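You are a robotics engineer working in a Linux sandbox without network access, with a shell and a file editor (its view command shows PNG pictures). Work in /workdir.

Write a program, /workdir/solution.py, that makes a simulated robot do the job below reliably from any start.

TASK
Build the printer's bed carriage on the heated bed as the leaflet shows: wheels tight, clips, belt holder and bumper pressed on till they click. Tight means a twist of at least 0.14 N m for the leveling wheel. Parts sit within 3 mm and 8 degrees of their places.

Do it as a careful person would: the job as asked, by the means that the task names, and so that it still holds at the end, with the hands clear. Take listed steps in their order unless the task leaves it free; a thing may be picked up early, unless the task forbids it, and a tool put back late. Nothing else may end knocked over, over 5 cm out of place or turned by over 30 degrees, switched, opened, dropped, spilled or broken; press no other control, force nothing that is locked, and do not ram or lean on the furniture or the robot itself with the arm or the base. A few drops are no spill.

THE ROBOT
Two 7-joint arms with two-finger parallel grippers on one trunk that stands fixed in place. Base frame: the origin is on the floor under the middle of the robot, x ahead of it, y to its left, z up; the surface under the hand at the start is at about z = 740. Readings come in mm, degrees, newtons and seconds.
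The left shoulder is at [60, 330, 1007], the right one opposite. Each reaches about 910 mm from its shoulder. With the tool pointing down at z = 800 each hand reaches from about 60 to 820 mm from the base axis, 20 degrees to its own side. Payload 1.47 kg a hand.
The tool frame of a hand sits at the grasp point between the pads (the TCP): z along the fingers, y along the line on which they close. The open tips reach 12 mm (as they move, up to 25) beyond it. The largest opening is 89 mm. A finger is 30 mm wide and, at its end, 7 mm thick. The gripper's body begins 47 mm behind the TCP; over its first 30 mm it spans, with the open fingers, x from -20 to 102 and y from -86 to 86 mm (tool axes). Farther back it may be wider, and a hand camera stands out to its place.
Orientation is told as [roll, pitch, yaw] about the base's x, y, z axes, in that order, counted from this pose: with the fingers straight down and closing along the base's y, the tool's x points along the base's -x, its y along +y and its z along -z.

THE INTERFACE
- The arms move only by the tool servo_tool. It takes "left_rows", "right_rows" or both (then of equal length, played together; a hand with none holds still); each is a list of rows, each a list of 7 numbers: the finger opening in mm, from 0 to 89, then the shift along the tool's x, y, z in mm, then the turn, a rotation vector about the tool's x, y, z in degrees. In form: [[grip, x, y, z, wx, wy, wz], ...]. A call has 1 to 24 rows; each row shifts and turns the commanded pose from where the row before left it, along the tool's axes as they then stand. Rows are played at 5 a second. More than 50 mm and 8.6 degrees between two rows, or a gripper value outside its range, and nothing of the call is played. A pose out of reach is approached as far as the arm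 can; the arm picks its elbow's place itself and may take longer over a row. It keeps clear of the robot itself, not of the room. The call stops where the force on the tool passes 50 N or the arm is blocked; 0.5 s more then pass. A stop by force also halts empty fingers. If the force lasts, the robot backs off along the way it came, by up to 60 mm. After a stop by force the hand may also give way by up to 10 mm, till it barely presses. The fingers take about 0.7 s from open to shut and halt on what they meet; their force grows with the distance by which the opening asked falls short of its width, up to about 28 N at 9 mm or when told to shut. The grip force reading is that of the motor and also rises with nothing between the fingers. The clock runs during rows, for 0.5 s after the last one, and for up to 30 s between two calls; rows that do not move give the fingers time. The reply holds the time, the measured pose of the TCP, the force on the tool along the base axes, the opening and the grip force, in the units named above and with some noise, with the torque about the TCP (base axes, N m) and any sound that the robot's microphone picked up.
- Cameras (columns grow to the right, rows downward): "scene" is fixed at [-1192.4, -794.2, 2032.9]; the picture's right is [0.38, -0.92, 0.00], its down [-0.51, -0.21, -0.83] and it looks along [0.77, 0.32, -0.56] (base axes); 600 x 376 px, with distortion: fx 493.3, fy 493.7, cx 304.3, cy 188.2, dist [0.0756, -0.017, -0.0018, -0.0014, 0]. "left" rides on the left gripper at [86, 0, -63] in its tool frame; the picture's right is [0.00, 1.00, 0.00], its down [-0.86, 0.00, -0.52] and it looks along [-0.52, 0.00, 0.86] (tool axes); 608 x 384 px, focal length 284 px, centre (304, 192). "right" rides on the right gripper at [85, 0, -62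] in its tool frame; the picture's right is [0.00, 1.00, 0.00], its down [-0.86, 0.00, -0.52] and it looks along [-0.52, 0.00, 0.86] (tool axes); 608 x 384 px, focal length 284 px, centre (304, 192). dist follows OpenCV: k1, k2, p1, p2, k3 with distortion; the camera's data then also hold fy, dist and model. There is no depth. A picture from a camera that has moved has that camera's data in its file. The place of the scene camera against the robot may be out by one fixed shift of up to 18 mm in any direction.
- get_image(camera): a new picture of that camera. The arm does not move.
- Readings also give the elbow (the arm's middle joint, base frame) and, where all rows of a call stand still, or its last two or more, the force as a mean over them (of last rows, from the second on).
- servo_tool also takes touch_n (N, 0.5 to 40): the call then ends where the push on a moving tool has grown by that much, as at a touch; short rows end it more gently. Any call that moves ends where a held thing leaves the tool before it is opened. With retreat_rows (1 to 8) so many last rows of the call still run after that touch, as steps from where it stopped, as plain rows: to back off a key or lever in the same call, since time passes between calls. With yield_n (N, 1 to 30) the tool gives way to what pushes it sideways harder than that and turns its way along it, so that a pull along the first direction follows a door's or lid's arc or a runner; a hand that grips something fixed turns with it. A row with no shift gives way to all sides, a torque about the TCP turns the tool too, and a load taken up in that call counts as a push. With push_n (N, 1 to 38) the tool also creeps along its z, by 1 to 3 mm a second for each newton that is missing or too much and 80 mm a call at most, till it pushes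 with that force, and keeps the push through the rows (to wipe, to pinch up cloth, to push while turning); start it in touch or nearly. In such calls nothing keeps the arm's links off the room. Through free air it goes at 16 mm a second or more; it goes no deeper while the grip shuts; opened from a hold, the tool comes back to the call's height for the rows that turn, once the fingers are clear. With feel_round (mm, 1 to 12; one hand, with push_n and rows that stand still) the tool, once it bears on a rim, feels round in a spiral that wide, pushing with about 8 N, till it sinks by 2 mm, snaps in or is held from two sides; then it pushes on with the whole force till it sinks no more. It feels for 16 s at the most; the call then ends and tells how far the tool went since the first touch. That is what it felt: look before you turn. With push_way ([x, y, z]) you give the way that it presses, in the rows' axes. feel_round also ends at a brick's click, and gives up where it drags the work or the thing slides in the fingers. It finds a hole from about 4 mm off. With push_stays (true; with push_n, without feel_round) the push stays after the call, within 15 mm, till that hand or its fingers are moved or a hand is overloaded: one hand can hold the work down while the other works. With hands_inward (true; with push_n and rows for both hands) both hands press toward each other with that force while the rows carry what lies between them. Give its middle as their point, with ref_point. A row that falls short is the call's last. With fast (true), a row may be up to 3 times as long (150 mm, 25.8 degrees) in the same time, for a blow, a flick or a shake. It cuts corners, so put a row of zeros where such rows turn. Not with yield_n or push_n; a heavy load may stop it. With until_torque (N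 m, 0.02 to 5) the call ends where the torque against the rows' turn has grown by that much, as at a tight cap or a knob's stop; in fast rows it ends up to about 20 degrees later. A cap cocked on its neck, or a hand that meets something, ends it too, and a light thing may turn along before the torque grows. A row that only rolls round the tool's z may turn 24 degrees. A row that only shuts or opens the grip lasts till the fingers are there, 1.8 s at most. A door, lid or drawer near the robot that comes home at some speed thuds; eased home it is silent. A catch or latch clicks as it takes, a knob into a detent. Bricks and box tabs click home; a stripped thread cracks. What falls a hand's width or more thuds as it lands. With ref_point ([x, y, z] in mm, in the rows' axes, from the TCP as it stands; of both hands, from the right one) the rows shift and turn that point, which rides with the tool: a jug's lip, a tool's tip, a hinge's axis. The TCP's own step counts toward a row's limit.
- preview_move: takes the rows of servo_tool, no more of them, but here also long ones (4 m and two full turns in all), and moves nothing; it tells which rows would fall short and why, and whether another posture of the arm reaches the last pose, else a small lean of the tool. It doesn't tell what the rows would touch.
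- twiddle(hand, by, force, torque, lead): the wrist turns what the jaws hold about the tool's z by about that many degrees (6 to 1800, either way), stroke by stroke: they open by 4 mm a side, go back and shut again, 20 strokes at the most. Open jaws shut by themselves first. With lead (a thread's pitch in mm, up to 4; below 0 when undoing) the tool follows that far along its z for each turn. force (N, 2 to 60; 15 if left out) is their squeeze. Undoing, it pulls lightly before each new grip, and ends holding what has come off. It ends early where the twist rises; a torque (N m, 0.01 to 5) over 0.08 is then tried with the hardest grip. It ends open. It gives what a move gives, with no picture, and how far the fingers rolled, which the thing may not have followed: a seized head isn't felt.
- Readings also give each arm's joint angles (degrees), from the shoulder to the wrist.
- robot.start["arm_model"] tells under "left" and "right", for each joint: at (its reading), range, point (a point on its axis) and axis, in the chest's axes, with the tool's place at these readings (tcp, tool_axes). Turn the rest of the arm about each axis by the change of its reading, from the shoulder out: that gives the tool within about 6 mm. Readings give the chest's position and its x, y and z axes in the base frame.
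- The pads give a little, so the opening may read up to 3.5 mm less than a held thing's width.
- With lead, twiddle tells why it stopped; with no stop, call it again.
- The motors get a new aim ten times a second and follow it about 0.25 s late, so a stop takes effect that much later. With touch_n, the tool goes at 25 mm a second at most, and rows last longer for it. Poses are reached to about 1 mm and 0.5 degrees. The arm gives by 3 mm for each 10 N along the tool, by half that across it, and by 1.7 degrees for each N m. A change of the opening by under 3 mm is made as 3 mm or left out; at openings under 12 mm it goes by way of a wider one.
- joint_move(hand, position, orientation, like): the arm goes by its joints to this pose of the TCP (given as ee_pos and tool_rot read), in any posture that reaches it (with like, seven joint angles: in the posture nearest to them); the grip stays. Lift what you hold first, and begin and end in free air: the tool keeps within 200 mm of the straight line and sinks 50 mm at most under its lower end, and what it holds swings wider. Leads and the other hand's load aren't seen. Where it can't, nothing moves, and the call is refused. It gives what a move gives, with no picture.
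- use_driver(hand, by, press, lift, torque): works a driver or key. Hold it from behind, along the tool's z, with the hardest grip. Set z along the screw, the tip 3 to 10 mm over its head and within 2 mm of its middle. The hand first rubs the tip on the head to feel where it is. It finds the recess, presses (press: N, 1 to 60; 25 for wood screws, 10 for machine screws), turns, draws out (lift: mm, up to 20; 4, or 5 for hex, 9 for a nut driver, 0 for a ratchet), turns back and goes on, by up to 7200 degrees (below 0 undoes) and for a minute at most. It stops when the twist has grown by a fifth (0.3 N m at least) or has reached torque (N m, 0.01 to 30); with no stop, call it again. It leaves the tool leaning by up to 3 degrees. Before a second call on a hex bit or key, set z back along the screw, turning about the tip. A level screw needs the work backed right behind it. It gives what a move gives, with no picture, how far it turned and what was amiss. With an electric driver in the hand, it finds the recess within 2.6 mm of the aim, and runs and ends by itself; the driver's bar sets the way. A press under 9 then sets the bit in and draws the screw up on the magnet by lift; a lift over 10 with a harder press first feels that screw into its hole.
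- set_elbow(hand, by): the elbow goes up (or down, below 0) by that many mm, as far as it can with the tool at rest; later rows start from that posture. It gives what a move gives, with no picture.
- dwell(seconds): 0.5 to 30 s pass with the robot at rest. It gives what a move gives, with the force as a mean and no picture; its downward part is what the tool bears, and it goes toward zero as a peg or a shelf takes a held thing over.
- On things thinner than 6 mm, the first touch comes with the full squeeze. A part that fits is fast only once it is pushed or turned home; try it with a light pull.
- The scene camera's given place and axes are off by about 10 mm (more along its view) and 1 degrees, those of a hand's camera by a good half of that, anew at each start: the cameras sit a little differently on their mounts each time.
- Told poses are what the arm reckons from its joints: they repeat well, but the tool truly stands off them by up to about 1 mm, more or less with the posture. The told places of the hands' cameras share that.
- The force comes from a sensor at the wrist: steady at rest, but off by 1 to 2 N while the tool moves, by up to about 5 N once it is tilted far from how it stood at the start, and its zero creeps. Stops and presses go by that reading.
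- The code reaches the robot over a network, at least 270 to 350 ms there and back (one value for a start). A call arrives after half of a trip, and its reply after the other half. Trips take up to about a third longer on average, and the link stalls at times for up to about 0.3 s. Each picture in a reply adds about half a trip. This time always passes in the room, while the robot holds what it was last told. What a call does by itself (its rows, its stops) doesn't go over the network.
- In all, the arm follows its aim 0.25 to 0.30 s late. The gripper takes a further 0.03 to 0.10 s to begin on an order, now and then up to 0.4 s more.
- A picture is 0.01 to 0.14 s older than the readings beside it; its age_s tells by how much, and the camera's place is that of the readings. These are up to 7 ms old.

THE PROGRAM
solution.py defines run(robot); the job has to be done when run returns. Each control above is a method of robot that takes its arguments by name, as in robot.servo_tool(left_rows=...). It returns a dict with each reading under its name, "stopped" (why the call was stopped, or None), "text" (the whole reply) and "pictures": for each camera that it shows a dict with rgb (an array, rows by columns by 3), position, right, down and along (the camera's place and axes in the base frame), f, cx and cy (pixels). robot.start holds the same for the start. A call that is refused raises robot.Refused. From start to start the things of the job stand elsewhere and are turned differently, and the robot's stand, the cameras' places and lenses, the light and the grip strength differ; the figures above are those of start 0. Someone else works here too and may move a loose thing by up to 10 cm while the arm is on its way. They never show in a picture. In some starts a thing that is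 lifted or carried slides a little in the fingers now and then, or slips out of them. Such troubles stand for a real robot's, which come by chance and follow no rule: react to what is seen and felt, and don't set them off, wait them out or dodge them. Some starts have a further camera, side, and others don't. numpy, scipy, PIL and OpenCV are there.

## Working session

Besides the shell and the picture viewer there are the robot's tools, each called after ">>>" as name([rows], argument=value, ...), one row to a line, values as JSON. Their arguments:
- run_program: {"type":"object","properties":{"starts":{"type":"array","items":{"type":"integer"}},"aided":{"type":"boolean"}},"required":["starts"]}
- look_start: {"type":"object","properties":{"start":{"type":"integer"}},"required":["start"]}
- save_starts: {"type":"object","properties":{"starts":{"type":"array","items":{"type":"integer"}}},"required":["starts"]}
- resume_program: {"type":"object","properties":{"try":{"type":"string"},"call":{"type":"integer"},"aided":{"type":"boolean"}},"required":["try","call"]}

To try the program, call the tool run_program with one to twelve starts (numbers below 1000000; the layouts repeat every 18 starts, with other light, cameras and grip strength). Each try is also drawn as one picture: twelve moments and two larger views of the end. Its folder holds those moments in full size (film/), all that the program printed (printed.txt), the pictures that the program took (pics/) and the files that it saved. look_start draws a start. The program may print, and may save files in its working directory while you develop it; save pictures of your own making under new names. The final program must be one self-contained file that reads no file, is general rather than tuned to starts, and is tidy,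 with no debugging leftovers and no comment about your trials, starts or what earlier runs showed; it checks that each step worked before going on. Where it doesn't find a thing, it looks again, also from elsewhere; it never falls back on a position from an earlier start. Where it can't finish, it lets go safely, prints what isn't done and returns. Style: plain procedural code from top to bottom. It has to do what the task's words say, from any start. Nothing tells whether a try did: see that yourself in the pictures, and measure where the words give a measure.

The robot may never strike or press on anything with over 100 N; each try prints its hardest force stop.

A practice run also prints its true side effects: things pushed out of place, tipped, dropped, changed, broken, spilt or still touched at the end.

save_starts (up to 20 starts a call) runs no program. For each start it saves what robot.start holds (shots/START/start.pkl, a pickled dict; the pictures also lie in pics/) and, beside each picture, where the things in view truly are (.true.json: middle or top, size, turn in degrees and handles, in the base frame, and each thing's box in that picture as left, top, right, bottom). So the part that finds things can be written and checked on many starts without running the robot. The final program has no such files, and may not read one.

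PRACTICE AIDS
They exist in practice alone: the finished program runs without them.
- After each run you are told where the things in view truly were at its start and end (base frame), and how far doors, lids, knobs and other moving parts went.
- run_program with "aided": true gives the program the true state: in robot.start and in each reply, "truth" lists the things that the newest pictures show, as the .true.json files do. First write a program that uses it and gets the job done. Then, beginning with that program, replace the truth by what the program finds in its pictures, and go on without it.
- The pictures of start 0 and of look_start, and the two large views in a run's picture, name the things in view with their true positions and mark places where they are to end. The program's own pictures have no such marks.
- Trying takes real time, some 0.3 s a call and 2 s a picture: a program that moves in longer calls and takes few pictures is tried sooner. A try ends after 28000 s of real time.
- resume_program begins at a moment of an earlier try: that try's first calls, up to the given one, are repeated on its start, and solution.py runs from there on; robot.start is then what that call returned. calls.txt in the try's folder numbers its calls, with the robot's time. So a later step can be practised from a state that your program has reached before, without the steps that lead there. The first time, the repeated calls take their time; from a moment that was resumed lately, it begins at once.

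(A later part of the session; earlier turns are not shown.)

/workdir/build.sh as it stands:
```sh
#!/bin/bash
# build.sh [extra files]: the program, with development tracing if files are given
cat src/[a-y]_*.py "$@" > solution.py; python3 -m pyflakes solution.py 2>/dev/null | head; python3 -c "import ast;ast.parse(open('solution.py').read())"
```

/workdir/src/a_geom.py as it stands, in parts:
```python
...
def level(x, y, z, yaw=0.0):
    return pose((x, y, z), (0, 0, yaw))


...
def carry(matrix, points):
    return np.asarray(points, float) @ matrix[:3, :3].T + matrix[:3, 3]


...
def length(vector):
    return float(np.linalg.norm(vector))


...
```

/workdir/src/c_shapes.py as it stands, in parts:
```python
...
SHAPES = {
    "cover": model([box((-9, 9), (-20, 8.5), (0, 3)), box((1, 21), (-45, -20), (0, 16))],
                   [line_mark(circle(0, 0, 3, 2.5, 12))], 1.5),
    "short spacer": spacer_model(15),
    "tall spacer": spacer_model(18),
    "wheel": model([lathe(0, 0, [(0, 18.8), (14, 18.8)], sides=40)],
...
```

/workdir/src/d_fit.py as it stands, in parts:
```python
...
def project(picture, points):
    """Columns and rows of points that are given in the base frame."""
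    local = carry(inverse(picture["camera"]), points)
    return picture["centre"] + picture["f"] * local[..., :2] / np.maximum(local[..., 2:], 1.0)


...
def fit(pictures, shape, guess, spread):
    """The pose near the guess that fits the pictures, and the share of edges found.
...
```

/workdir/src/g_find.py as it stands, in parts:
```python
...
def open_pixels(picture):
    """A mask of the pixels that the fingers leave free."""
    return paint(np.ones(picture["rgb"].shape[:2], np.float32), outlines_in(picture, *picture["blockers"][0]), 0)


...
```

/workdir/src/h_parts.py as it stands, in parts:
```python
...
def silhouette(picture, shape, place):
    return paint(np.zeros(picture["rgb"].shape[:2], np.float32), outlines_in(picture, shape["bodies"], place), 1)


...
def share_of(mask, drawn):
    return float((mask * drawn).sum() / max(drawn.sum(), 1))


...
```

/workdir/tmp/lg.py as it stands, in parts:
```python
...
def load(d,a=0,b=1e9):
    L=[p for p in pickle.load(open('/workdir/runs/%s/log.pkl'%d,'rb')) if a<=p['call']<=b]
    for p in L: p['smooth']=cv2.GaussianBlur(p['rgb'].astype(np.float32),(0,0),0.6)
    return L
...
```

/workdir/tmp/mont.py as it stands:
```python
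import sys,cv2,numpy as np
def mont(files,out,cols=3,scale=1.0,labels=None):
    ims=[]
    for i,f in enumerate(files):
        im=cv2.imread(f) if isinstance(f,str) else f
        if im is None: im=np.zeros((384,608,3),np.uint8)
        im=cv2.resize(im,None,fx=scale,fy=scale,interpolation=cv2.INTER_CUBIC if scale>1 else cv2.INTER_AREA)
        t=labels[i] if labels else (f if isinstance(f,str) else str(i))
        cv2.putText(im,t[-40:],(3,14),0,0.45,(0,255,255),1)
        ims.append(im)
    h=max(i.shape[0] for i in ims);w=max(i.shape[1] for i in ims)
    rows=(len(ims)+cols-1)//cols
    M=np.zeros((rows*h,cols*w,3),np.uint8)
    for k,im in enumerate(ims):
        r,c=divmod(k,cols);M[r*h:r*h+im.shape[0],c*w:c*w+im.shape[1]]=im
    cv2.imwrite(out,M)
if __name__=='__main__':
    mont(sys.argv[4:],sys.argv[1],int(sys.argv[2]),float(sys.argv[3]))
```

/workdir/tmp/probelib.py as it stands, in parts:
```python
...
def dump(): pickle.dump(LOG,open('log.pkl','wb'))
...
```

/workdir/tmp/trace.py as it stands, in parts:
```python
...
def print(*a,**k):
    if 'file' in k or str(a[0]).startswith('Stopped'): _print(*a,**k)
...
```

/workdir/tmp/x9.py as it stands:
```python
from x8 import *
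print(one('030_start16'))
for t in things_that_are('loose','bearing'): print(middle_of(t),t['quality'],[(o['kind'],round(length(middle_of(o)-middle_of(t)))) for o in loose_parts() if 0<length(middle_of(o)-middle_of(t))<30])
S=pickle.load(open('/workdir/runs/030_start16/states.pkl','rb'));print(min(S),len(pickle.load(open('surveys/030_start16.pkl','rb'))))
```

```bash
cd /workdir; ./build.sh; awk 'length>120{print FILENAME":"FNR": "length}' src/*.py; grep -c "DROP\|trace" solution.py; grep -n "^def run" solution.py; rm -rf old/src_ctx7; cp -r src old/src_ctx7; cd tmp; python3 x9.py | head -1; python3 - <<'E'
import symtable,builtins
s=open('/workdir/solution.py').read();t=symtable.symtable(s,'s','exec');g={x.get_name() for x in t.get_symbols() if x.is_assigned() or x.is_imported() or x.is_namespace()}
def walk(t):
    for x in t.get_symbols():
        if x.is_global() and x.is_referenced() and x.get_name() not in g and not hasattr(builtins,x.get_name()): print('undefined',x.get_name(),t.get_name())
    for c in t.get_children(): walk(c)
walk(t);print('names ok')
E
```

```text
0
1750:def run(robot):
('030_start16', {}, [], '18s')
names ok
```

>>> run_program(starts=[54,55,56,57,58,59,60,61,62,63,68,71])

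```text
start 54: the program ran to its end; ended at 1566 s after 731 calls; force stops 0; side effects: none; picture: runs/034_start54/film.png
truly, at the start (base frame, mm): terminal cover middle [263.0, -34.0, 748.0], turned -152.0 degrees; short spacer middle [501.0, -194.0, 747.0], turned -107.0 degrees; tall spacer middle [426.0, -281.0, 749.0], turned -71.0 degrees; tall spacer middle [644.0, -306.0, 749.0], turned 82.0 degrees; tall spacer middle [308.0, -242.0, 749.0], turned -38.0 degrees; carriage plate middle [411.0, 240.0, 770.0], turned -92.0 degrees; linear bearing middle [285.0, -374.0, 747.0], turned 37.0 degrees; linear bearing middle [275.0, -181.0, 747.0], turned -79.0 degrees; linear bearing middle [584.0, -239.0, 747.0], turned -136.0 degrees; leveling wheel middle [539.0, -311.0, 747.0], turned 106.0 degrees; leveling wheel middle [392.0, -393.0, 747.0], turned 126.0 degrees; leveling wheel middle [527.0, -381.0, 747.0], turned 21.0 degrees; leveling wheel middle [404.0, -501.0, 747.0], turned -169.0 degrees; bearing clip middle [270.0, 158.0, 748.0], turned -13.0 degrees; bearing clip middle [279.0, -109.0, 748.0], turned 129.0 degrees; bearing clip middle [519.0, -257.0, 748.0], turned -179.0 degrees
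truly, at the end (base frame, mm): terminal cover middle [534.0, 66.0, 757.0], turned -90.0 degrees; short spacer middle [527.0, 85.0, 759.0], turned -20.0 degrees; tall spacer middle [358.0, 85.0, 758.0], turned 139.0 degrees; tall spacer middle [358.0, -85.0, 758.0], turned -8.0 degrees; carriage plate middle [443.0, 0.0, 773.0], turned -90.0 degrees; linear bearing middle [409.0, 43.0, 780.0], turned 90.0 degrees; linear bearing middle [443.0, -42.0, 780.0], turned -90.0 degrees; linear bearing middle [476.0, 41.0, 781.0], turned -90.0 degrees; leveling wheel middle [528.0, 85.0, 778.0], turned -178.0 degrees; leveling wheel middle [357.0, -85.0, 778.0], turned -177.0 degrees; leveling wheel middle [527.0, -85.0, 778.0], turned 51.0 degrees; leveling wheel middle [358.0, 85.0, 778.0], turned -78.0 degrees; bearing clip middle [443.0, -42.0, 782.0], turned -90.0 degrees; bearing clip middle [409.0, 42.0, 782.0], turned 90.0 degrees; bearing clip middle [477.0, 42.0, 782.0], turned 90.0 degrees; belt holder middle [443.0, 0.0, 782.0], turned -90.0 degrees

start 55: the program ran to its end; ended at 1716 s after 772 calls; force stops 0; side effects: none; picture: runs/034_start55/film.png
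truly, at the start (base frame, mm): terminal cover middle [344.0, -149.0, 748.0], turned -96.0 degrees; short spacer middle [485.0, -263.0, 747.0], turned -151.0 degrees; tall spacer middle [673.0, -203.0, 749.0], turned -178.0 degrees; tall spacer middle [467.0, -302.0, 749.0], turned -14.0 degrees; tall spacer middle [540.0, -277.0, 749.0], turned -144.0 degrees; carriage plate middle [567.0, 226.0, 770.0], turned -92.0 degrees; linear bearing middle [357.0, -329.0, 747.0], turned 46.0 degrees; linear bearing middle [713.0, -360.0, 747.0], turned -109.0 degrees; linear bearing middle [554.0, -328.0, 747.0], turned -23.0 degrees; leveling wheel middle [577.0, -560.0, 747.0], turned -148.0 degrees; leveling wheel middle [437.0, -442.0, 747.0], turned -40.0 degrees; leveling wheel middle [598.0, -454.0, 747.0], turned 27.0 degrees; leveling wheel middle [327.0, -459.0, 747.0], turned 11.0 degrees; bearing clip middle [331.0, -212.0, 748.0], turned -75.0 degrees; bearing clip middle [602.0, -240.0, 748.0], turned -150.0 degrees; bearing clip middle [338.0, -281.0, 748.0], turned -151.0 degrees
truly, at the end (base frame, mm): terminal cover middle [583.0, 16.0, 757.0], turned -91.0 degrees; short spacer middle [577.0, 34.0, 759.0], turned -74.0 degrees; tall spacer middle [407.0, -136.0, 758.0], turned 15.0 degrees; tall spacer middle [407.0, 34.0, 758.0], turned -96.0 degrees; carriage plate middle [491.0, -52.0, 773.0], turned -90.0 degrees; linear bearing middle [491.0, -93.0, 781.0], turned 90.0 degrees; linear bearing middle [457.0, -9.0, 780.0], turned -90.0 degrees; linear bearing middle [525.0, -9.0, 780.0], turned -90.0 degrees; leveling wheel middle [406.0, 34.0, 778.0], turned -90.0 degrees; leveling wheel middle [576.0, -136.0, 778.0], turned -3.0 degrees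; leveling wheel middle [576.0, 34.0, 778.0], turned 73.0 degrees; leveling wheel middle [406.0, -136.0, 778.0], turned 75.0 degrees; bearing clip middle [457.0, -10.0, 782.0], turned -90.0 degrees; bearing clip middle [491.0, -94.0, 782.0], turned -90.0 degrees; bearing clip middle [525.0, -10.0, 782.0], turned 90.0 degrees; belt holder middle [491.0, -52.0, 782.0], turned -90.0 degrees
the right hand was stopped on its way: trying again

start 56: the program ran to its end; ended at 1536 s after 730 calls; force stops 0; side effects: none; picture: runs/034_start56/film.png
truly, at the start (base frame, mm): terminal cover middle [428.0, 174.0, 748.0], turned -157.0 degrees; short spacer middle [433.0, -181.0, 747.0], turned -42.0 degrees; tall spacer middle [727.0, -226.0, 749.0], turned 102.0 degrees; tall spacer middle [679.0, -238.0, 749.0], turned 18.0 degrees; tall spacer middle [800.0, -430.0, 749.0], turned -149.0 degrees; carriage plate middle [658.0, 246.0, 770.0], turned -107.0 degrees; linear bearing middle [768.0, -124.0, 747.0], turned 63.0 degrees; linear bearing middle [650.0, -360.0, 747.0], turned -67.0 degrees; linear bearing middle [581.0, -372.0, 747.0], turned -160.0 degrees; leveling wheel middle [385.0, -171.0, 747.0], turned -89.0 degrees; leveling wheel middle [703.0, -501.0, 747.0], turned 141.0 degrees; leveling wheel middle [642.0, -421.0, 747.0], turned 122.0 degrees; leveling wheel middle [789.0, -231.0, 747.0], turned 136.0 degrees; bearing clip middle [432.0, -451.0, 748.0], turned 117.0 degrees; bearing clip middle [431.0, -258.0, 748.0], turned -54.0 degrees; bearing clip middle [526.0, -523.0, 748.0], turned 12.0 degrees
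truly, at the end (base frame, mm): terminal cover middle [684.0, 15.0, 757.0], turned -90.0 degrees; short spacer middle [678.0, 35.0, 759.0], turned 18.0 degrees; tall spacer middle [508.0, -136.0, 758.0], turned 116.0 degrees; tall spacer middle [508.0, 34.0, 758.0], turned -88.0 degrees; carriage plate middle [593.0, -52.0, 773.0], turned -90.0 degrees; linear bearing middle [559.0, -10.0, 780.0], turned 90.0 degrees; linear bearing middle [594.0, -93.0, 781.0], turned 90.0 degrees; linear bearing middle [627.0, -11.0, 780.0], turned -90.0 degrees; leveling wheel middle [677.0, 34.0, 778.0], turned -59.0 degrees; leveling wheel middle [507.0, -136.0, 778.0], turned -170.0 degrees; leveling wheel middle [677.0, -136.0, 778.0], turned 158.0 degrees; leveling wheel middle [507.0, 34.0, 778.0], turned 167.0 degrees; bearing clip middle [627.0, -10.0, 782.0], turned 89.0 degrees; bearing clip middle [559.0, -10.0, 782.0], turned -90.0 degrees; bearing clip middle [593.0, -94.0, 782.0], turned 90.0 degrees; belt holder middle [593.0, -52.0, 782.0], turned 90.0 degrees

start 57: the program ran to its end; ended at 1687 s after 796 calls; force stops 0; side effects: none; picture: runs/034_start57/film.png
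truly, at the start (base frame, mm): terminal cover middle [533.0, 404.0, 748.0], turned -12.0 degrees; short spacer middle [762.0, -407.0, 747.0], turned 150.0 degrees; tall spacer middle [444.0, 52.0, 749.0], turned -143.0 degrees; tall spacer middle [702.0, -89.0, 749.0], turned -14.0 degrees; carriage plate middle [696.0, 352.0, 770.0], turned -105.0 degrees; linear bearing middle [430.0, 177.0, 747.0], turned -49.0 degrees; linear bearing middle [773.0, -84.0, 747.0], turned 49.0 degrees; linear bearing middle [463.0, 120.0, 747.0], turned -86.0 degrees; leveling wheel middle [445.0, -236.0, 747.0], turned 53.0 degrees; leveling wheel middle [647.0, -106.0, 747.0], turned 110.0 degrees; leveling wheel middle [648.0, -184.0, 747.0], turned 39.0 degrees; leveling wheel middle [688.0, -259.0, 747.0], turned -53.0 degrees; bearing clip middle [476.0, -70.0, 748.0], turned -43.0 degrees; bearing clip middle [745.0, -134.0, 748.0], turned -57.0 degrees; bearing clip middle [543.0, -371.0, 748.0], turned 135.0 degrees; belt holder middle [439.0, 383.0, 750.0], turned 7.0 degrees
truly, at the end (base frame, mm): terminal cover middle [734.0, 167.0, 757.0], turned -90.0 degrees; tall spacer middle [558.0, 184.0, 758.0], turned 146.0 degrees; carriage plate middle [642.0, 100.0, 773.0], turned -90.0 degrees; linear bearing middle [642.0, 57.0, 780.0], turned -90.0 degrees; linear bearing middle [608.0, 143.0, 781.0], turned 90.0 degrees; linear bearing middle [676.0, 143.0, 781.0], turned -90.0 degrees; leveling wheel middle [557.0, 184.0, 778.0], turned 147.0 degrees; leveling wheel middle [727.0, 184.0, 778.0], turned 121.0 degrees; leveling wheel middle [727.0, 14.0, 778.0], turned 51.0 degrees; leveling wheel middle [557.0, 14.0, 778.0], turned -52.0 degrees; bearing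 clip middle [676.0, 142.0, 782.0], turned 90.0 degrees; bearing clip middle [642.0, 58.0, 782.0], turned -90.0 degrees; bearing clip middle [608.0, 142.0, 782.0], turned 90.0 degrees; belt holder middle [642.0, 100.0, 782.0], turned -90.0 degrees; end bumper middle [557.0, 100.0, 780.0], turned 102.0 degrees
the left hand was stopped on its way: trying again
the left hand was stopped on its way: trying again
the left hand was stopped on its way: trying again
the left hand was stopped on its way: trying again

start 58: the program ran to its end; ended at 1535 s after 706 calls; force stops 0; side effects: none; picture: runs/034_start58/film.png
truly, at the start (base frame, mm): terminal cover middle [384.0, 299.0, 748.0], turned -115.0 degrees; short spacer middle [402.0, -331.0, 747.0], turned -23.0 degrees; tall spacer middle [474.0, -233.0, 749.0], turned -97.0 degrees; tall spacer middle [572.0, -119.0, 749.0], turned -141.0 degrees; tall spacer middle [301.0, 23.0, 749.0], turned 97.0 degrees; carriage plate middle [533.0, 343.0, 770.0], turned -88.0 degrees; linear bearing middle [550.0, -196.0, 747.0], turned 79.0 degrees; linear bearing middle [484.0, -96.0, 747.0], turned 52.0 degrees; linear bearing middle [627.0, -184.0, 747.0], turned -123.0 degrees; leveling wheel middle [633.0, -101.0, 747.0], turned -89.0 degrees; leveling wheel middle [491.0, -172.0, 747.0], turned 129.0 degrees; leveling wheel middle [475.0, -315.0, 747.0], turned 22.0 degrees; leveling wheel middle [336.0, -238.0, 747.0], turned 142.0 degrees; bearing clip middle [317.0, 271.0, 748.0], turned -19.0 degrees; bearing clip middle [328.0, -63.0, 748.0], turned -121.0 degrees; bearing clip middle [304.0, 134.0, 748.0], turned -13.0 degrees
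truly, at the end (base frame, mm): terminal cover middle [583.0, 167.0, 757.0], turned -90.0 degrees; short spacer middle [578.0, 184.0, 759.0], turned 66.0 degrees; tall spacer middle [408.0, 184.0, 758.0], turned -82.0 degrees; tall spacer middle [407.0, 14.0, 758.0], turned 95.0 degrees; carriage plate middle [491.0, 98.0, 773.0], turned -90.0 degrees; linear bearing middle [457.0, 141.0, 780.0], turned 90.0 degrees; linear bearing middle [525.0, 141.0, 780.0], turned 90.0 degrees; linear bearing middle [492.0, 56.0, 781.0], turned -90.0 degrees; leveling wheel middle [577.0, 14.0, 778.0], turned -86.0 degrees; leveling wheel middle [577.0, 184.0, 778.0], turned 158.0 degrees; leveling wheel middle [407.0, 184.0, 778.0], turned 81.0 degrees; leveling wheel middle [407.0, 14.0, 778.0], turned 173.0 degrees; bearing clip middle [457.0, 140.0, 782.0], turned 90.0 degrees; bearing clip middle [525.0, 140.0, 782.0], turned -90.0 degrees; bearing clip middle [491.0, 56.0, 782.0], turned 90.0 degrees; belt holder middle [491.0, 98.0, 782.0], turned 90.0 degrees

start 59: the program ran to its end; ended at 1549 s after 740 calls; force stops 0; side effects: none; picture: runs/034_start59/film.png
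truly, at the start (base frame, mm): terminal cover middle [306.0, 411.0, 748.0], turned -39.0 degrees; short spacer middle [617.0, -231.0, 747.0], turned -125.0 degrees; tall spacer middle [409.0, -121.0, 749.0], turned -174.0 degrees; carriage plate middle [474.0, 394.0, 770.0], turned -72.0 degrees; linear bearing middle [485.0, -256.0, 747.0], turned -31.0 degrees; linear bearing middle [579.0, -124.0, 747.0], turned -94.0 degrees; linear bearing middle [532.0, -141.0, 747.0], turned -128.0 degrees; leveling wheel middle [475.0, -108.0, 747.0], turned -126.0 degrees; leveling wheel middle [608.0, -1.0, 747.0], turned -172.0 degrees; leveling wheel middle [324.0, -351.0, 747.0], turned 89.0 degrees; leveling wheel middle [451.0, -419.0, 747.0], turned -130.0 degrees; bearing clip middle [521.0, -196.0, 748.0], turned -117.0 degrees; bearing clip middle [288.0, -131.0, 748.0], turned -66.0 degrees; bearing clip middle [261.0, -198.0, 748.0], turned -93.0 degrees; belt holder middle [276.0, 214.0, 750.0], turned -139.0 degrees; heated bed middle [442.0, 100.0, 761.0], turned -90.0 degrees
truly, at the end (base frame, mm): terminal cover middle [534.0, 166.0, 757.0], turned -90.0 degrees; short spacer middle [528.0, 184.0, 759.0], turned -66.0 degrees; tall spacer middle [358.0, 184.0, 758.0], turned -86.0 degrees; tall spacer middle [358.0, 14.0, 758.0], turned -125.0 degrees; carriage plate middle [444.0, 99.0, 773.0], turned -90.0 degrees; linear bearing middle [444.0, 58.0, 780.0], turned 90.0 degrees; linear bearing middle [409.0, 140.0, 781.0], turned -90.0 degrees; linear bearing middle [478.0, 141.0, 781.0], turned -90.0 degrees; leveling wheel middle [528.0, 184.0, 778.0], turned -96.0 degrees; leveling wheel middle [528.0, 14.0, 778.0], turned -171.0 degrees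; leveling wheel middle [358.0, 184.0, 778.0], turned 151.0 degrees; leveling wheel middle [358.0, 14.0, 778.0], turned -70.0 degrees; bearing clip middle [478.0, 141.0, 782.0], turned -90.0 degrees; bearing clip middle [444.0, 57.0, 782.0], turned -90.0 degrees; bearing clip middle [410.0, 141.0, 782.0], turned -90.0 degrees; belt holder middle [444.0, 99.0, 782.0], turned 90.0 degrees

start 60: the program ran to its end; ended at 1552 s after 751 calls; force stops 0; side effects: none; picture: runs/034_start60/film.png
truly, at the start (base frame, mm): terminal cover middle [375.0, 216.0, 748.0], turned 99.0 degrees; short spacer middle [548.0, -274.0, 747.0], turned -148.0 degrees; tall spacer middle [622.0, -93.0, 749.0], turned 177.0 degrees; tall spacer middle [477.0, -229.0, 749.0], turned 55.0 degrees; tall spacer middle [397.0, -5.0, 749.0], turned -115.0 degrees; carriage plate middle [604.0, 437.0, 770.0], turned -68.0 degrees; linear bearing middle [393.0, -143.0, 747.0], turned -94.0 degrees; linear bearing middle [447.0, -273.0, 747.0], turned 103.0 degrees; linear bearing middle [658.0, -154.0, 747.0], turned 104.0 degrees; leveling wheel middle [363.0, 57.0, 747.0], turned 86.0 degrees; leveling wheel middle [625.0, -26.0, 747.0], turned -176.0 degrees; leveling wheel middle [547.0, -83.0, 747.0], turned 120.0 degrees; leveling wheel middle [756.0, -297.0, 747.0], turned -106.0 degrees; bearing clip middle [434.0, -228.0, 748.0], turned -4.0 degrees; bearing clip middle [600.0, -281.0, 748.0], turned -109.0 degrees; bearing clip middle [653.0, -211.0, 748.0], turned -161.0 degrees
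truly, at the end (base frame, mm): terminal cover middle [633.0, 217.0, 757.0], turned -90.0 degrees; short spacer middle [628.0, 235.0, 759.0], turned -21.0 degrees; tall spacer middle [628.0, 64.0, 758.0], turned 177.0 degrees; tall spacer middle [458.0, 234.0, 758.0], turned 67.0 degrees; tall spacer middle [458.0, 64.0, 758.0], turned -101.0 degrees; carriage plate middle [542.0, 149.0, 773.0], turned -90.0 degrees; linear bearing middle [576.0, 190.0, 780.0], turned -90.0 degrees; linear bearing middle [509.0, 192.0, 780.0], turned -90.0 degrees; linear bearing middle [542.0, 108.0, 780.0], turned 90.0 degrees; leveling wheel middle [457.0, 64.0, 778.0], turned 70.0 degrees; leveling wheel middle [627.0, 234.0, 778.0], turned -161.0 degrees; leveling wheel middle [627.0, 64.0, 778.0], turned 141.0 degrees; leveling wheel middle [457.0, 234.0, 778.0], turned -40.0 degrees; bearing clip middle [508.0, 191.0, 782.0], turned 90.0 degrees; bearing clip middle [576.0, 191.0, 782.0], turned -90.0 degrees; bearing clip middle [542.0, 107.0, 782.0], turned -90.0 degrees

start 61: the program ran to its end; ended at 1530 s after 724 calls; force stops 0; side effects: none; picture: runs/034_start61/film.png
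truly, at the start (base frame, mm): terminal cover middle [257.0, 321.0, 748.0], turned -41.0 degrees; tall spacer middle [441.0, -270.0, 749.0], turned 133.0 degrees; tall spacer middle [608.0, -118.0, 749.0], turned -155.0 degrees; carriage plate middle [505.0, 307.0, 770.0], turned -96.0 degrees; linear bearing middle [294.0, -13.0, 747.0], turned 171.0 degrees; linear bearing middle [664.0, -268.0, 747.0], turned 144.0 degrees; leveling wheel middle [424.0, -120.0, 747.0], turned 42.0 degrees; leveling wheel middle [591.0, -291.0, 747.0], turned -22.0 degrees; leveling wheel middle [579.0, -188.0, 747.0], turned 97.0 degrees; leveling wheel middle [516.0, -318.0, 747.0], turned 19.0 degrees; bearing clip middle [546.0, -131.0, 748.0], turned -51.0 degrees; bearing clip middle [466.0, -188.0, 748.0], turned -159.0 degrees; bearing clip middle [292.0, -235.0, 748.0], turned 2.0 degrees; belt holder middle [307.0, 212.0, 750.0], turned -68.0 degrees; bearing rack middle [362.0, -200.0, 744.0], turned -90.0 degrees; carriage rest middle [505.0, 307.0, 752.0], turned -96.0 degrees
truly, at the end (base frame, mm): terminal cover middle [534.0, 117.0, 757.0], turned -90.0 degrees; short spacer middle [528.0, 136.0, 759.0], turned -97.0 degrees; tall spacer middle [358.0, -35.0, 758.0], turned 163.0 degrees; tall spacer middle [358.0, 135.0, 758.0], turned -102.0 degrees; carriage plate middle [443.0, 51.0, 773.0], turned -90.0 degrees; linear bearing middle [409.0, 92.0, 781.0], turned 90.0 degrees; linear bearing middle [477.0, 94.0, 780.0], turned -90.0 degrees; linear bearing middle [443.0, 8.0, 780.0], turned -90.0 degrees; leveling wheel middle [528.0, 135.0, 778.0], turned 72.0 degrees; leveling wheel middle [358.0, 135.0, 778.0], turned 38.0 degrees; leveling wheel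 middle [528.0, -35.0, 778.0], turned 87.0 degrees; leveling wheel middle [358.0, -35.0, 778.0], turned 63.0 degrees; bearing clip middle [477.0, 93.0, 782.0], turned -90.0 degrees; bearing clip middle [443.0, 9.0, 782.0], turned -90.0 degrees; bearing clip middle [409.0, 93.0, 782.0], turned -90.0 degrees; belt holder middle [443.0, 51.0, 782.0], turned -91.0 degrees

start 62: the program ran to its end; ended at 1515 s after 747 calls; force stops 0; side effects: none; picture: runs/034_start62/film.png
truly, at the start (base frame, mm): terminal cover middle [427.0, -181.0, 748.0], turned 155.0 degrees; short spacer middle [617.0, -232.0, 747.0], turned 119.0 degrees; tall spacer middle [477.0, -428.0, 749.0], turned -93.0 degrees; tall spacer middle [392.0, -236.0, 749.0], turned -104.0 degrees; tall spacer middle [757.0, -91.0, 749.0], turned 130.0 degrees; carriage plate middle [661.0, 202.0, 770.0], turned -86.0 degrees; linear bearing middle [388.0, 2.0, 747.0], turned -14.0 degrees; linear bearing middle [605.0, -292.0, 747.0], turned -100.0 degrees; linear bearing middle [713.0, -425.0, 747.0], turned -1.0 degrees; leveling wheel middle [772.0, -168.0, 747.0], turned 115.0 degrees; leveling wheel middle [595.0, -543.0, 747.0], turned -107.0 degrees; leveling wheel middle [426.0, -334.0, 747.0], turned 89.0 degrees; leveling wheel middle [649.0, -466.0, 747.0], turned 75.0 degrees; bearing clip middle [545.0, -443.0, 748.0], turned -57.0 degrees; bearing clip middle [750.0, -321.0, 748.0], turned 26.0 degrees; bearing clip middle [411.0, -105.0, 748.0], turned 8.0 degrees
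truly, at the end (base frame, mm): terminal cover middle [684.0, 15.0, 757.0], turned -90.0 degrees; short spacer middle [678.0, 34.0, 759.0], turned 178.0 degrees; tall spacer middle [508.0, 35.0, 758.0], turned -35.0 degrees; tall spacer middle [507.0, -136.0, 758.0], turned -92.0 degrees; tall spacer middle [678.0, -136.0, 758.0], turned 128.0 degrees; carriage plate middle [593.0, -52.0, 773.0], turned -90.0 degrees; linear bearing middle [628.0, -9.0, 780.0], turned 90.0 degrees; linear bearing middle [593.0, -94.0, 780.0], turned -90.0 degrees; linear bearing middle [560.0, -9.0, 781.0], turned 90.0 degrees; leveling wheel middle [678.0, 34.0, 778.0], turned 107.0 degrees; leveling wheel middle [508.0, 34.0, 778.0], turned -57.0 degrees; leveling wheel middle [678.0, -136.0, 778.0], turned 104.0 degrees; leveling wheel middle [508.0, -136.0, 778.0], turned 120.0 degrees; bearing clip middle [593.0, -94.0, 782.0], turned -90.0 degrees; bearing clip middle [559.0, -10.0, 782.0], turned 90.0 degrees; bearing clip middle [627.0, -10.0, 782.0], turned 90.0 degrees

start 63: the program ran to its end; ended at 1614 s after 747 calls; force stops 0; side effects: none; picture: runs/034_start63/film.png
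truly, at the start (base frame, mm): terminal cover middle [529.0, 616.0, 748.0], turned -63.0 degrees; short spacer middle [656.0, -61.0, 747.0], turned 53.0 degrees; tall spacer middle [515.0, -41.0, 749.0], turned 88.0 degrees; tall spacer middle [814.0, -1.0, 749.0], turned 29.0 degrees; tall spacer middle [482.0, 112.0, 749.0], turned -136.0 degrees; carriage plate middle [660.0, 410.0, 770.0], turned -97.0 degrees; linear bearing middle [484.0, 236.0, 747.0], turned -9.0 degrees; linear bearing middle [638.0, -140.0, 747.0], turned -84.0 degrees; linear bearing middle [667.0, -19.0, 747.0], turned 69.0 degrees; leveling wheel middle [770.0, -168.0, 747.0], turned 152.0 degrees; leveling wheel middle [792.0, 87.0, 747.0], turned -74.0 degrees; leveling wheel middle [521.0, -309.0, 747.0], turned -73.0 degrees; leveling wheel middle [720.0, -340.0, 747.0], turned -89.0 degrees; bearing clip middle [455.0, -239.0, 748.0], turned -42.0 degrees; bearing clip middle [458.0, -3.0, 748.0], turned 72.0 degrees; bearing clip middle [837.0, -300.0, 748.0], turned -132.0 degrees
truly, at the end (base frame, mm): terminal cover middle [734.0, 216.0, 757.0], turned -90.0 degrees; short spacer middle [728.0, 234.0, 759.0], turned 156.0 degrees; tall spacer middle [558.0, 64.0, 758.0], turned 89.0 degrees; tall spacer middle [558.0, 235.0, 758.0], turned 45.0 degrees; carriage plate middle [643.0, 150.0, 773.0], turned -90.0 degrees; linear bearing middle [677.0, 193.0, 781.0], turned -90.0 degrees; linear bearing middle [610.0, 191.0, 781.0], turned -90.0 degrees; linear bearing middle [644.0, 107.0, 781.0], turned 90.0 degrees; leveling wheel middle [728.0, 65.0, 778.0], turned 170.0 degrees; leveling wheel middle [728.0, 235.0, 778.0], turned -68.0 degrees; leveling wheel middle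 [558.0, 65.0, 778.0], turned -27.0 degrees; leveling wheel middle [558.0, 235.0, 778.0], turned -43.0 degrees; bearing clip middle [643.0, 108.0, 782.0], turned -90.0 degrees; bearing clip middle [678.0, 192.0, 782.0], turned 90.0 degrees; bearing clip middle [610.0, 192.0, 782.0], turned -90.0 degrees; belt holder middle [643.0, 150.0, 782.0], turned 90.0 degrees

start 68: the program ran to its end; ended at 1599 s after 756 calls; force stops 0; side effects: none; picture: runs/034_start68/film.png
truly, at the start (base frame, mm): terminal cover middle [660.0, 391.0, 748.0], turned -3.0 degrees; short spacer middle [682.0, -433.0, 747.0], turned -37.0 degrees; tall spacer middle [717.0, -157.0, 749.0], turned -125.0 degrees; tall spacer middle [621.0, -322.0, 749.0], turned -72.0 degrees; tall spacer middle [510.0, -350.0, 749.0], turned 90.0 degrees; carriage plate middle [648.0, 233.0, 770.0], turned -87.0 degrees; linear bearing middle [622.0, -433.0, 747.0], turned 92.0 degrees; linear bearing middle [675.0, -491.0, 747.0], turned -22.0 degrees; linear bearing middle [674.0, -309.0, 747.0], turned 151.0 degrees; leveling wheel middle [798.0, 40.0, 747.0], turned -126.0 degrees; leveling wheel middle [538.0, -469.0, 747.0], turned -117.0 degrees; leveling wheel middle [819.0, -261.0, 747.0], turned 170.0 degrees; leveling wheel middle [859.0, -409.0, 747.0], turned -98.0 degrees; bearing clip middle [478.0, -222.0, 748.0], turned -171.0 degrees; bearing clip middle [720.0, -259.0, 748.0], turned 115.0 degrees; bearing clip middle [472.0, -120.0, 748.0], turned -139.0 degrees
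truly, at the end (base frame, mm): terminal cover middle [733.0, 66.0, 757.0], turned -90.0 degrees; short spacer middle [727.0, 84.0, 759.0], turned 53.0 degrees; tall spacer middle [728.0, -86.0, 758.0], turned -127.0 degrees; tall spacer middle [557.0, -86.0, 758.0], turned -40.0 degrees; tall spacer middle [558.0, 85.0, 758.0], turned 138.0 degrees; carriage plate middle [642.0, -2.0, 773.0], turned -90.0 degrees; linear bearing middle [608.0, 42.0, 780.0], turned -90.0 degrees; linear bearing middle [642.0, -43.0, 781.0], turned 90.0 degrees; linear bearing middle [677.0, 39.0, 781.0], turned -90.0 degrees; leveling wheel middle [727.0, 84.0, 778.0], turned -122.0 degrees; leveling wheel middle [727.0, -86.0, 778.0], turned -87.0 degrees; leveling wheel middle [557.0, -86.0, 778.0], turned -164.0 degrees; leveling wheel middle [557.0, 84.0, 778.0], turned -57.0 degrees; bearing clip middle [642.0, -44.0, 782.0], turned 90.0 degrees; bearing clip middle [608.0, 41.0, 782.0], turned 90.0 degrees; bearing clip middle [676.0, 40.0, 782.0], turned 90.0 degrees

start 71: the program ran to its end; ended at 2369 s after 919 calls; force stops 0; side effects: none; picture: runs/034_start71/film.png
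truly, at the start (base frame, mm): terminal cover middle [405.0, -105.0, 748.0], turned -150.0 degrees; short spacer middle [689.0, -244.0, 747.0], turned -56.0 degrees; tall spacer middle [575.0, -245.0, 749.0], turned -88.0 degrees; tall spacer middle [393.0, -245.0, 749.0], turned 91.0 degrees; tall spacer middle [738.0, -457.0, 749.0], turned -98.0 degrees; carriage plate middle [621.0, 233.0, 770.0], turned -96.0 degrees; linear bearing middle [432.0, -396.0, 747.0], turned -33.0 degrees; linear bearing middle [693.0, -304.0, 747.0], turned 96.0 degrees; linear bearing middle [737.0, -98.0, 747.0], turned 78.0 degrees; leveling wheel middle [768.0, -27.0, 747.0], turned -54.0 degrees; leveling wheel middle [775.0, -227.0, 747.0], turned -79.0 degrees; leveling wheel middle [516.0, -510.0, 747.0], turned 67.0 degrees; leveling wheel middle [667.0, -453.0, 747.0], turned -91.0 degrees; bearing clip middle [411.0, 97.0, 748.0], turned 167.0 degrees; bearing clip middle [433.0, -298.0, 748.0], turned -15.0 degrees; bearing clip middle [421.0, -188.0, 748.0], turned -158.0 degrees
truly, at the end (base frame, mm): terminal cover middle [683.0, 17.0, 757.0], turned -90.0 degrees; short spacer middle [677.0, 35.0, 759.0], turned 4.0 degrees; tall spacer middle [677.0, -135.0, 758.0], turned -88.0 degrees; tall spacer middle [506.0, -135.0, 758.0], turned 106.0 degrees; tall spacer middle [507.0, 35.0, 758.0], turned -37.0 degrees; carriage plate middle [592.0, -50.0, 773.0], turned -90.0 degrees; linear bearing middle [432.0, -396.0, 747.0], turned -33.0 degrees; linear bearing middle [737.0, -98.0, 747.0], turned 78.0 degrees; leveling wheel middle [768.0, -27.0, 747.0], turned -54.0 degrees; leveling wheel middle [676.0, 35.0, 778.0], turned -70.0 degrees; leveling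 wheel middle [516.0, -510.0, 747.0], turned 67.0 degrees; bearing clip middle [411.0, 97.0, 748.0], turned 167.0 degrees; bearing clip middle [433.0, -298.0, 748.0], turned -15.0 degrees; bearing clip middle [421.0, -188.0, 748.0], turned -158.0 degrees; belt holder middle [396.0, -47.0, 750.0], turned 149.0 degrees; end bumper middle [423.0, 17.0, 749.0], turned -155.0 degrees
the right hand was stopped on its way: trying again
the wheel does not get tight: trying again
the wheel does not get tight: trying again
the wheel does not get tight: trying again
the wheel does not get tight: trying again
the wheel does not get tight: trying again
the wheel does not get tight: trying again
the wheel does not get tight: trying again
the wheel does not get tight: trying again
the wheel does not get tight: trying again
Stopped: the wheel could not be fitted. Not done: wheel, wheel, wheel, bearing, bearing, bearing, clip, clip, clip, bumper, holder.
```

```bash
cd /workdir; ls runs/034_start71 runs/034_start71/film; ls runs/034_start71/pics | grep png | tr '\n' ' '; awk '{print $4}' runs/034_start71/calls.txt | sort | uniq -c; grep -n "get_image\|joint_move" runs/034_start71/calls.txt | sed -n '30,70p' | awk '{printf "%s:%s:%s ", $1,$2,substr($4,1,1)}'
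```

```text
runs/034_start71:
calls.txt
film
film.png
pics
printed.txt
solution.py

runs/034_start71/film:
00_0s.png
01_57s.png
02_110s.png
03_228s.png
04_362s.png
05_561s.png
06_815s.png
07_1011s.png
08_1247s.png
09_1615s.png
10_1992s.png
11_2369s.png
000_left.png 000_right.png 000_scene.png 011_left.png 018_right.png 023_right.png 029_right.png 031_right.png 037_right.png 040_right.png 042_right.png 045_right.png 047_right.png 051_left.png 057_left.png 060_left.png 065_left.png 068_left.png 070_left.png 073_left.png 075_left.png 084_right.png 087_right.png 097_right.png 107_right.png 109_right.png 120_right.png 128_right.png 131_right.png 137_right.png 148_right.png 150_right.png 160_right.png 171_right.png 173_right.png 183_right.png 194_right.png 202_left.png 211_left.png 225_left.png 233_right.png 243_right.png 251_right.png 305_right.png 318_right.png 320_right.png 324_right.png 326_right.png 329_right.png 336_right.png 342_right.png 414_right.png 487_right.png 560_right.png 631_right.png 704_right.png 776_right.png 845_right.png 916_right.png      56 get_image
     20 joint_move
    843 servo_tool
63:63:176.2:g 65:65:183.4:g 74:74:201.5:g 82:82:217.9:g 84:84:223.5:g 94:94:238.1:g 101:101:253.3:g 103:103:258.3:g 109:109:270.4:g 118:118:288.1:g 120:120:292.8:g 129:129:312.2:g 139:139:331.2:g 141:141:335.7:g 150:150:352.1:g 160:160:370.3:g 162:162:376.7:j 165:165:385.5:j 167:167:389.2:g 175:175:403.2:g 188:188:438.0:g 190:190:443.9:j 193:193:450.3:j 195:195:453.5:g 205:205:469.8:g 212:212:480.6:g 214:214:486.6:j 217:217:495.2:j 259:259:604.9:j 262:262:612.6:g 274:274:634.4:g 276:276:639.5:g 278:278:645.9:j 280:280:648.2:g 282:282:652.8:g 284:284:657.5:g 291:291:669.3:g 297:297:679.1:g 364:364:867.3:g 434:434:1057.0:g 504:504:1244.5:g 
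```

View /workdir/runs/034_start71/film.png

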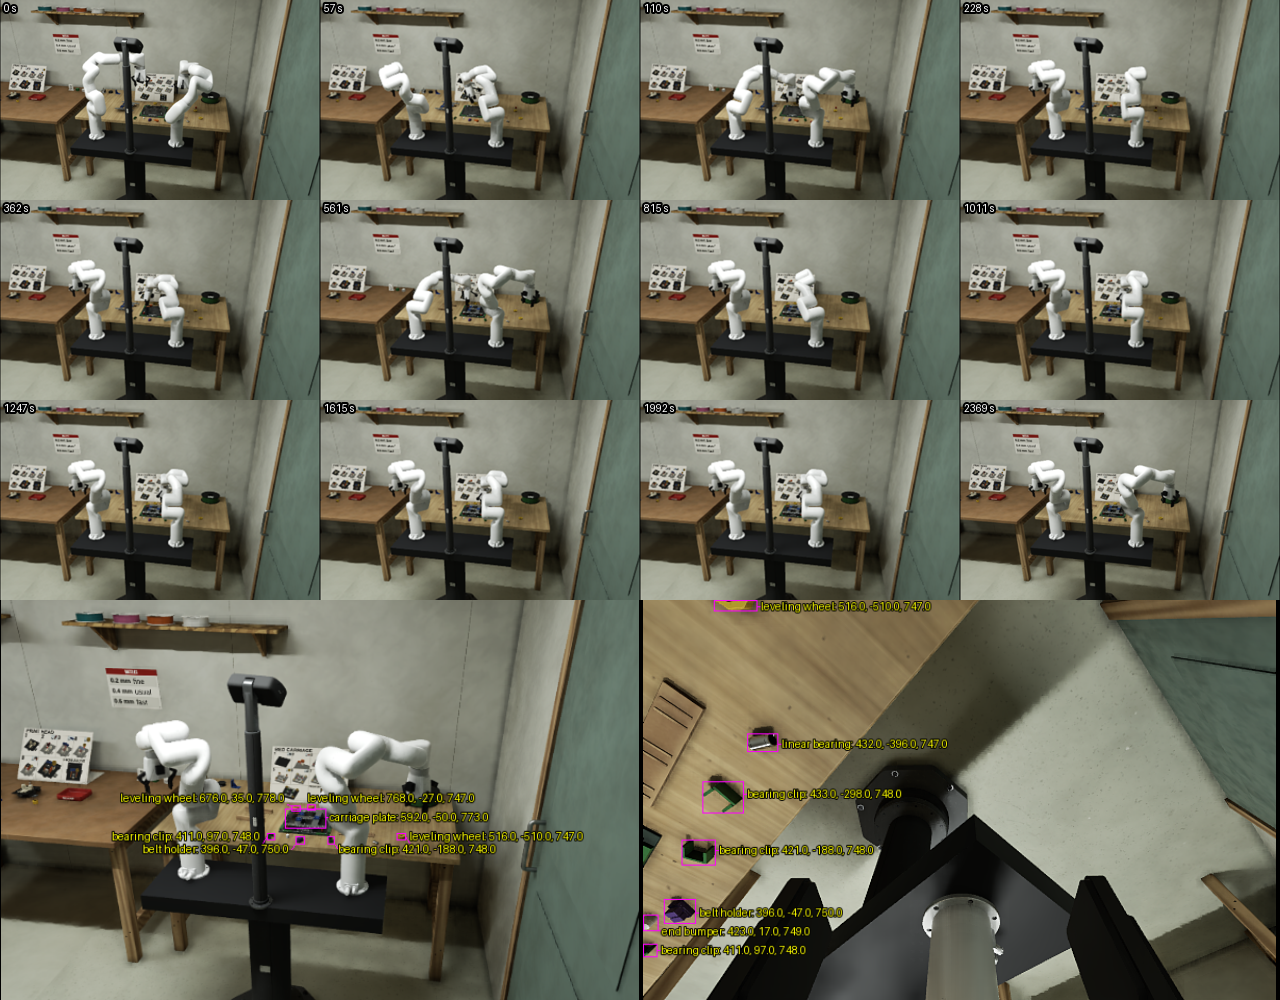

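```bash
cd /workdir/runs/034_start71/pics; python3 - <<'E'
import sys;sys.path.insert(0,'/workdir/tmp')
from mont import *
N=['251','305','318','320','324','326','329','336','342','414','916']
ims=[cv2.imread(n+'_right.png')[::-1,::-1].copy() for n in N]
ims=[i[42:342,104:504] if n not in('329','336','342','414','916','251') else i[60:360,104:504] for i,n in zip(ims,N)]
mont([np.ascontiguousarray(i) for i in ims],'/workdir/tmp/a.png',4,0.9,N)
E
```

```text
(no output)
```

View /workdir/tmp/a.png

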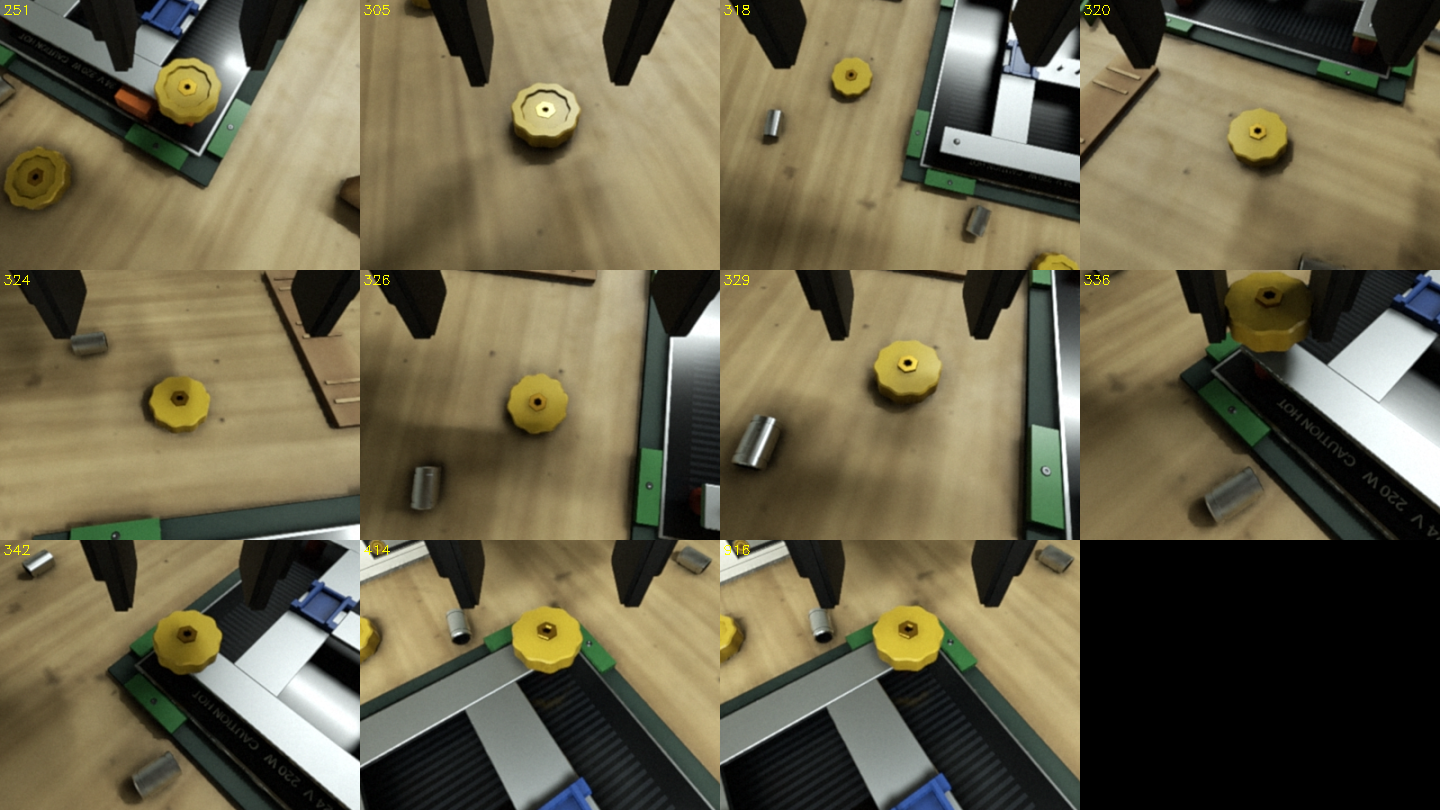

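```bash
cd /workdir/tmp; cat > x14.py <<'E'
# collect views of flat-lying wheels with their true tilt
from dev import *
import os
out=[]
for d in sorted(glob.glob('/workdir/runs/03[0-3]_start*')):
    L=pickle.load(open(d+'/log.pkl','rb'));S=pickle.load(open(d+'/states.pkl','rb'));st=pickle.loads(S[min(S)]);del S;n=[0,0];rng=np.random.default_rng(0)
    for p in [L[i] for i in rng.permutation(len(L))]:
        p['camera']=p['tool']@st['mount'][p['hand']]
        for t in p['truth'] or []:
            if 'wheel' not in t['name'] or 'centre' not in t or 8<t['tilt']<172: continue
            o=int(t['tilt']>90);c=np.array(t['centre']);sight=p['camera'][:3,3]-c;u=project(p,c)
            if n[o]>=(14,30)[o] or length(sight)>300 or sight[2]<0.6*length(sight) or not(40<u[0]<568 and 40<u[1]<344) or length(c-p['tool'][:3,3])<45: continue
            P=level(c[0],c[1],c[2]-7);q=dict(p,smooth=cv2.GaussianBlur(p['rgb'].astype(np.float32),(0,0),0.6),blockers=p['blockers'][:1])
            if share_of(open_pixels(q),silhouette(q,SHAPES['wheel'],P))<0.98: continue
            P,sh=fit([q],SHAPES['wheel'],P,(1,1,.3,0,0,0))
            if sh<0.4: continue
            x,y=(u-70).round().astype(int).clip(0,(608-140,384-140));n[o]+=1
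            out.append({'run':os.path.basename(d),'call':p['call'],'over':o,'P':P,'dist':length(sight),'rgb':p['rgb'][y:y+140,x:x+140].copy(),'centre':p['centre']-(x,y),'f':p['f'],'camera':p['camera'],'blockers':[]})
    print(os.path.basename(d),n,end='; ',flush=True);del L
pickle.dump(out,open('wheels.pkl','wb'))
E
python3 x14.py; cat > x15.py <<'E'
from dev import *
W=pickle.load(open('wheels.pkl','rb'));ims=[];lab=[]
def flat(p,n=120):
    g=np.stack(np.meshgrid(np.linspace(-22,22,n),np.linspace(-22,22,n),[14.0]),-1)[:,:,0]
    return cv2.remap(p['rgb'][:,:,::-1].copy(),project(p,carry(p['P'],g)).astype('f4'),None,cv2.INTER_CUBIC)
rng=np.random.default_rng(1)
U=[w for w in W if not w['over']];O=[w for w in W if w['over']]
for w in [U[i] for i in rng.permutation(len(U))[:33]]+[O[i] for i in rng.permutation(len(O))[:11]]: ims.append(flat(w));lab.append('%d %s'%(w['dist'],'O'*w['over']))
mont(ims,'a.png',11,1.0,lab)
E
python3 x15.py
```

```text
030_start15 [14, 0]; 030_start16 [11, 0]; 030_start4 [14, 30]; 030_start5 [14, 0]; 030_start8 [14, 0]; 031_start38 [14, 0]; 031_start39 [14, 0]; 031_start40 [14, 0]; 031_start41 [14, 0]; 031_start42 [14, 0]; 031_start43 [14, 0]; 031_start44 [14, 0]; 031_start50 [14, 0]; 031_start51 [14, 0]; 031_start52 [14, 0]; 032_start1 [14, 0]; 032_start10 [14, 0]; 032_start11 [14, 0]; 032_start12 [14, 0]; 032_start13 [14, 0]; 032_start6 [14, 0]; 033_start0 [14, 30]; 033_start13 [14, 0]; 033_start17 [14, 0]; 033_start3 [14, 0]; 033_start7 [14, 0]; 033_start9 [14, 0]; 
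```

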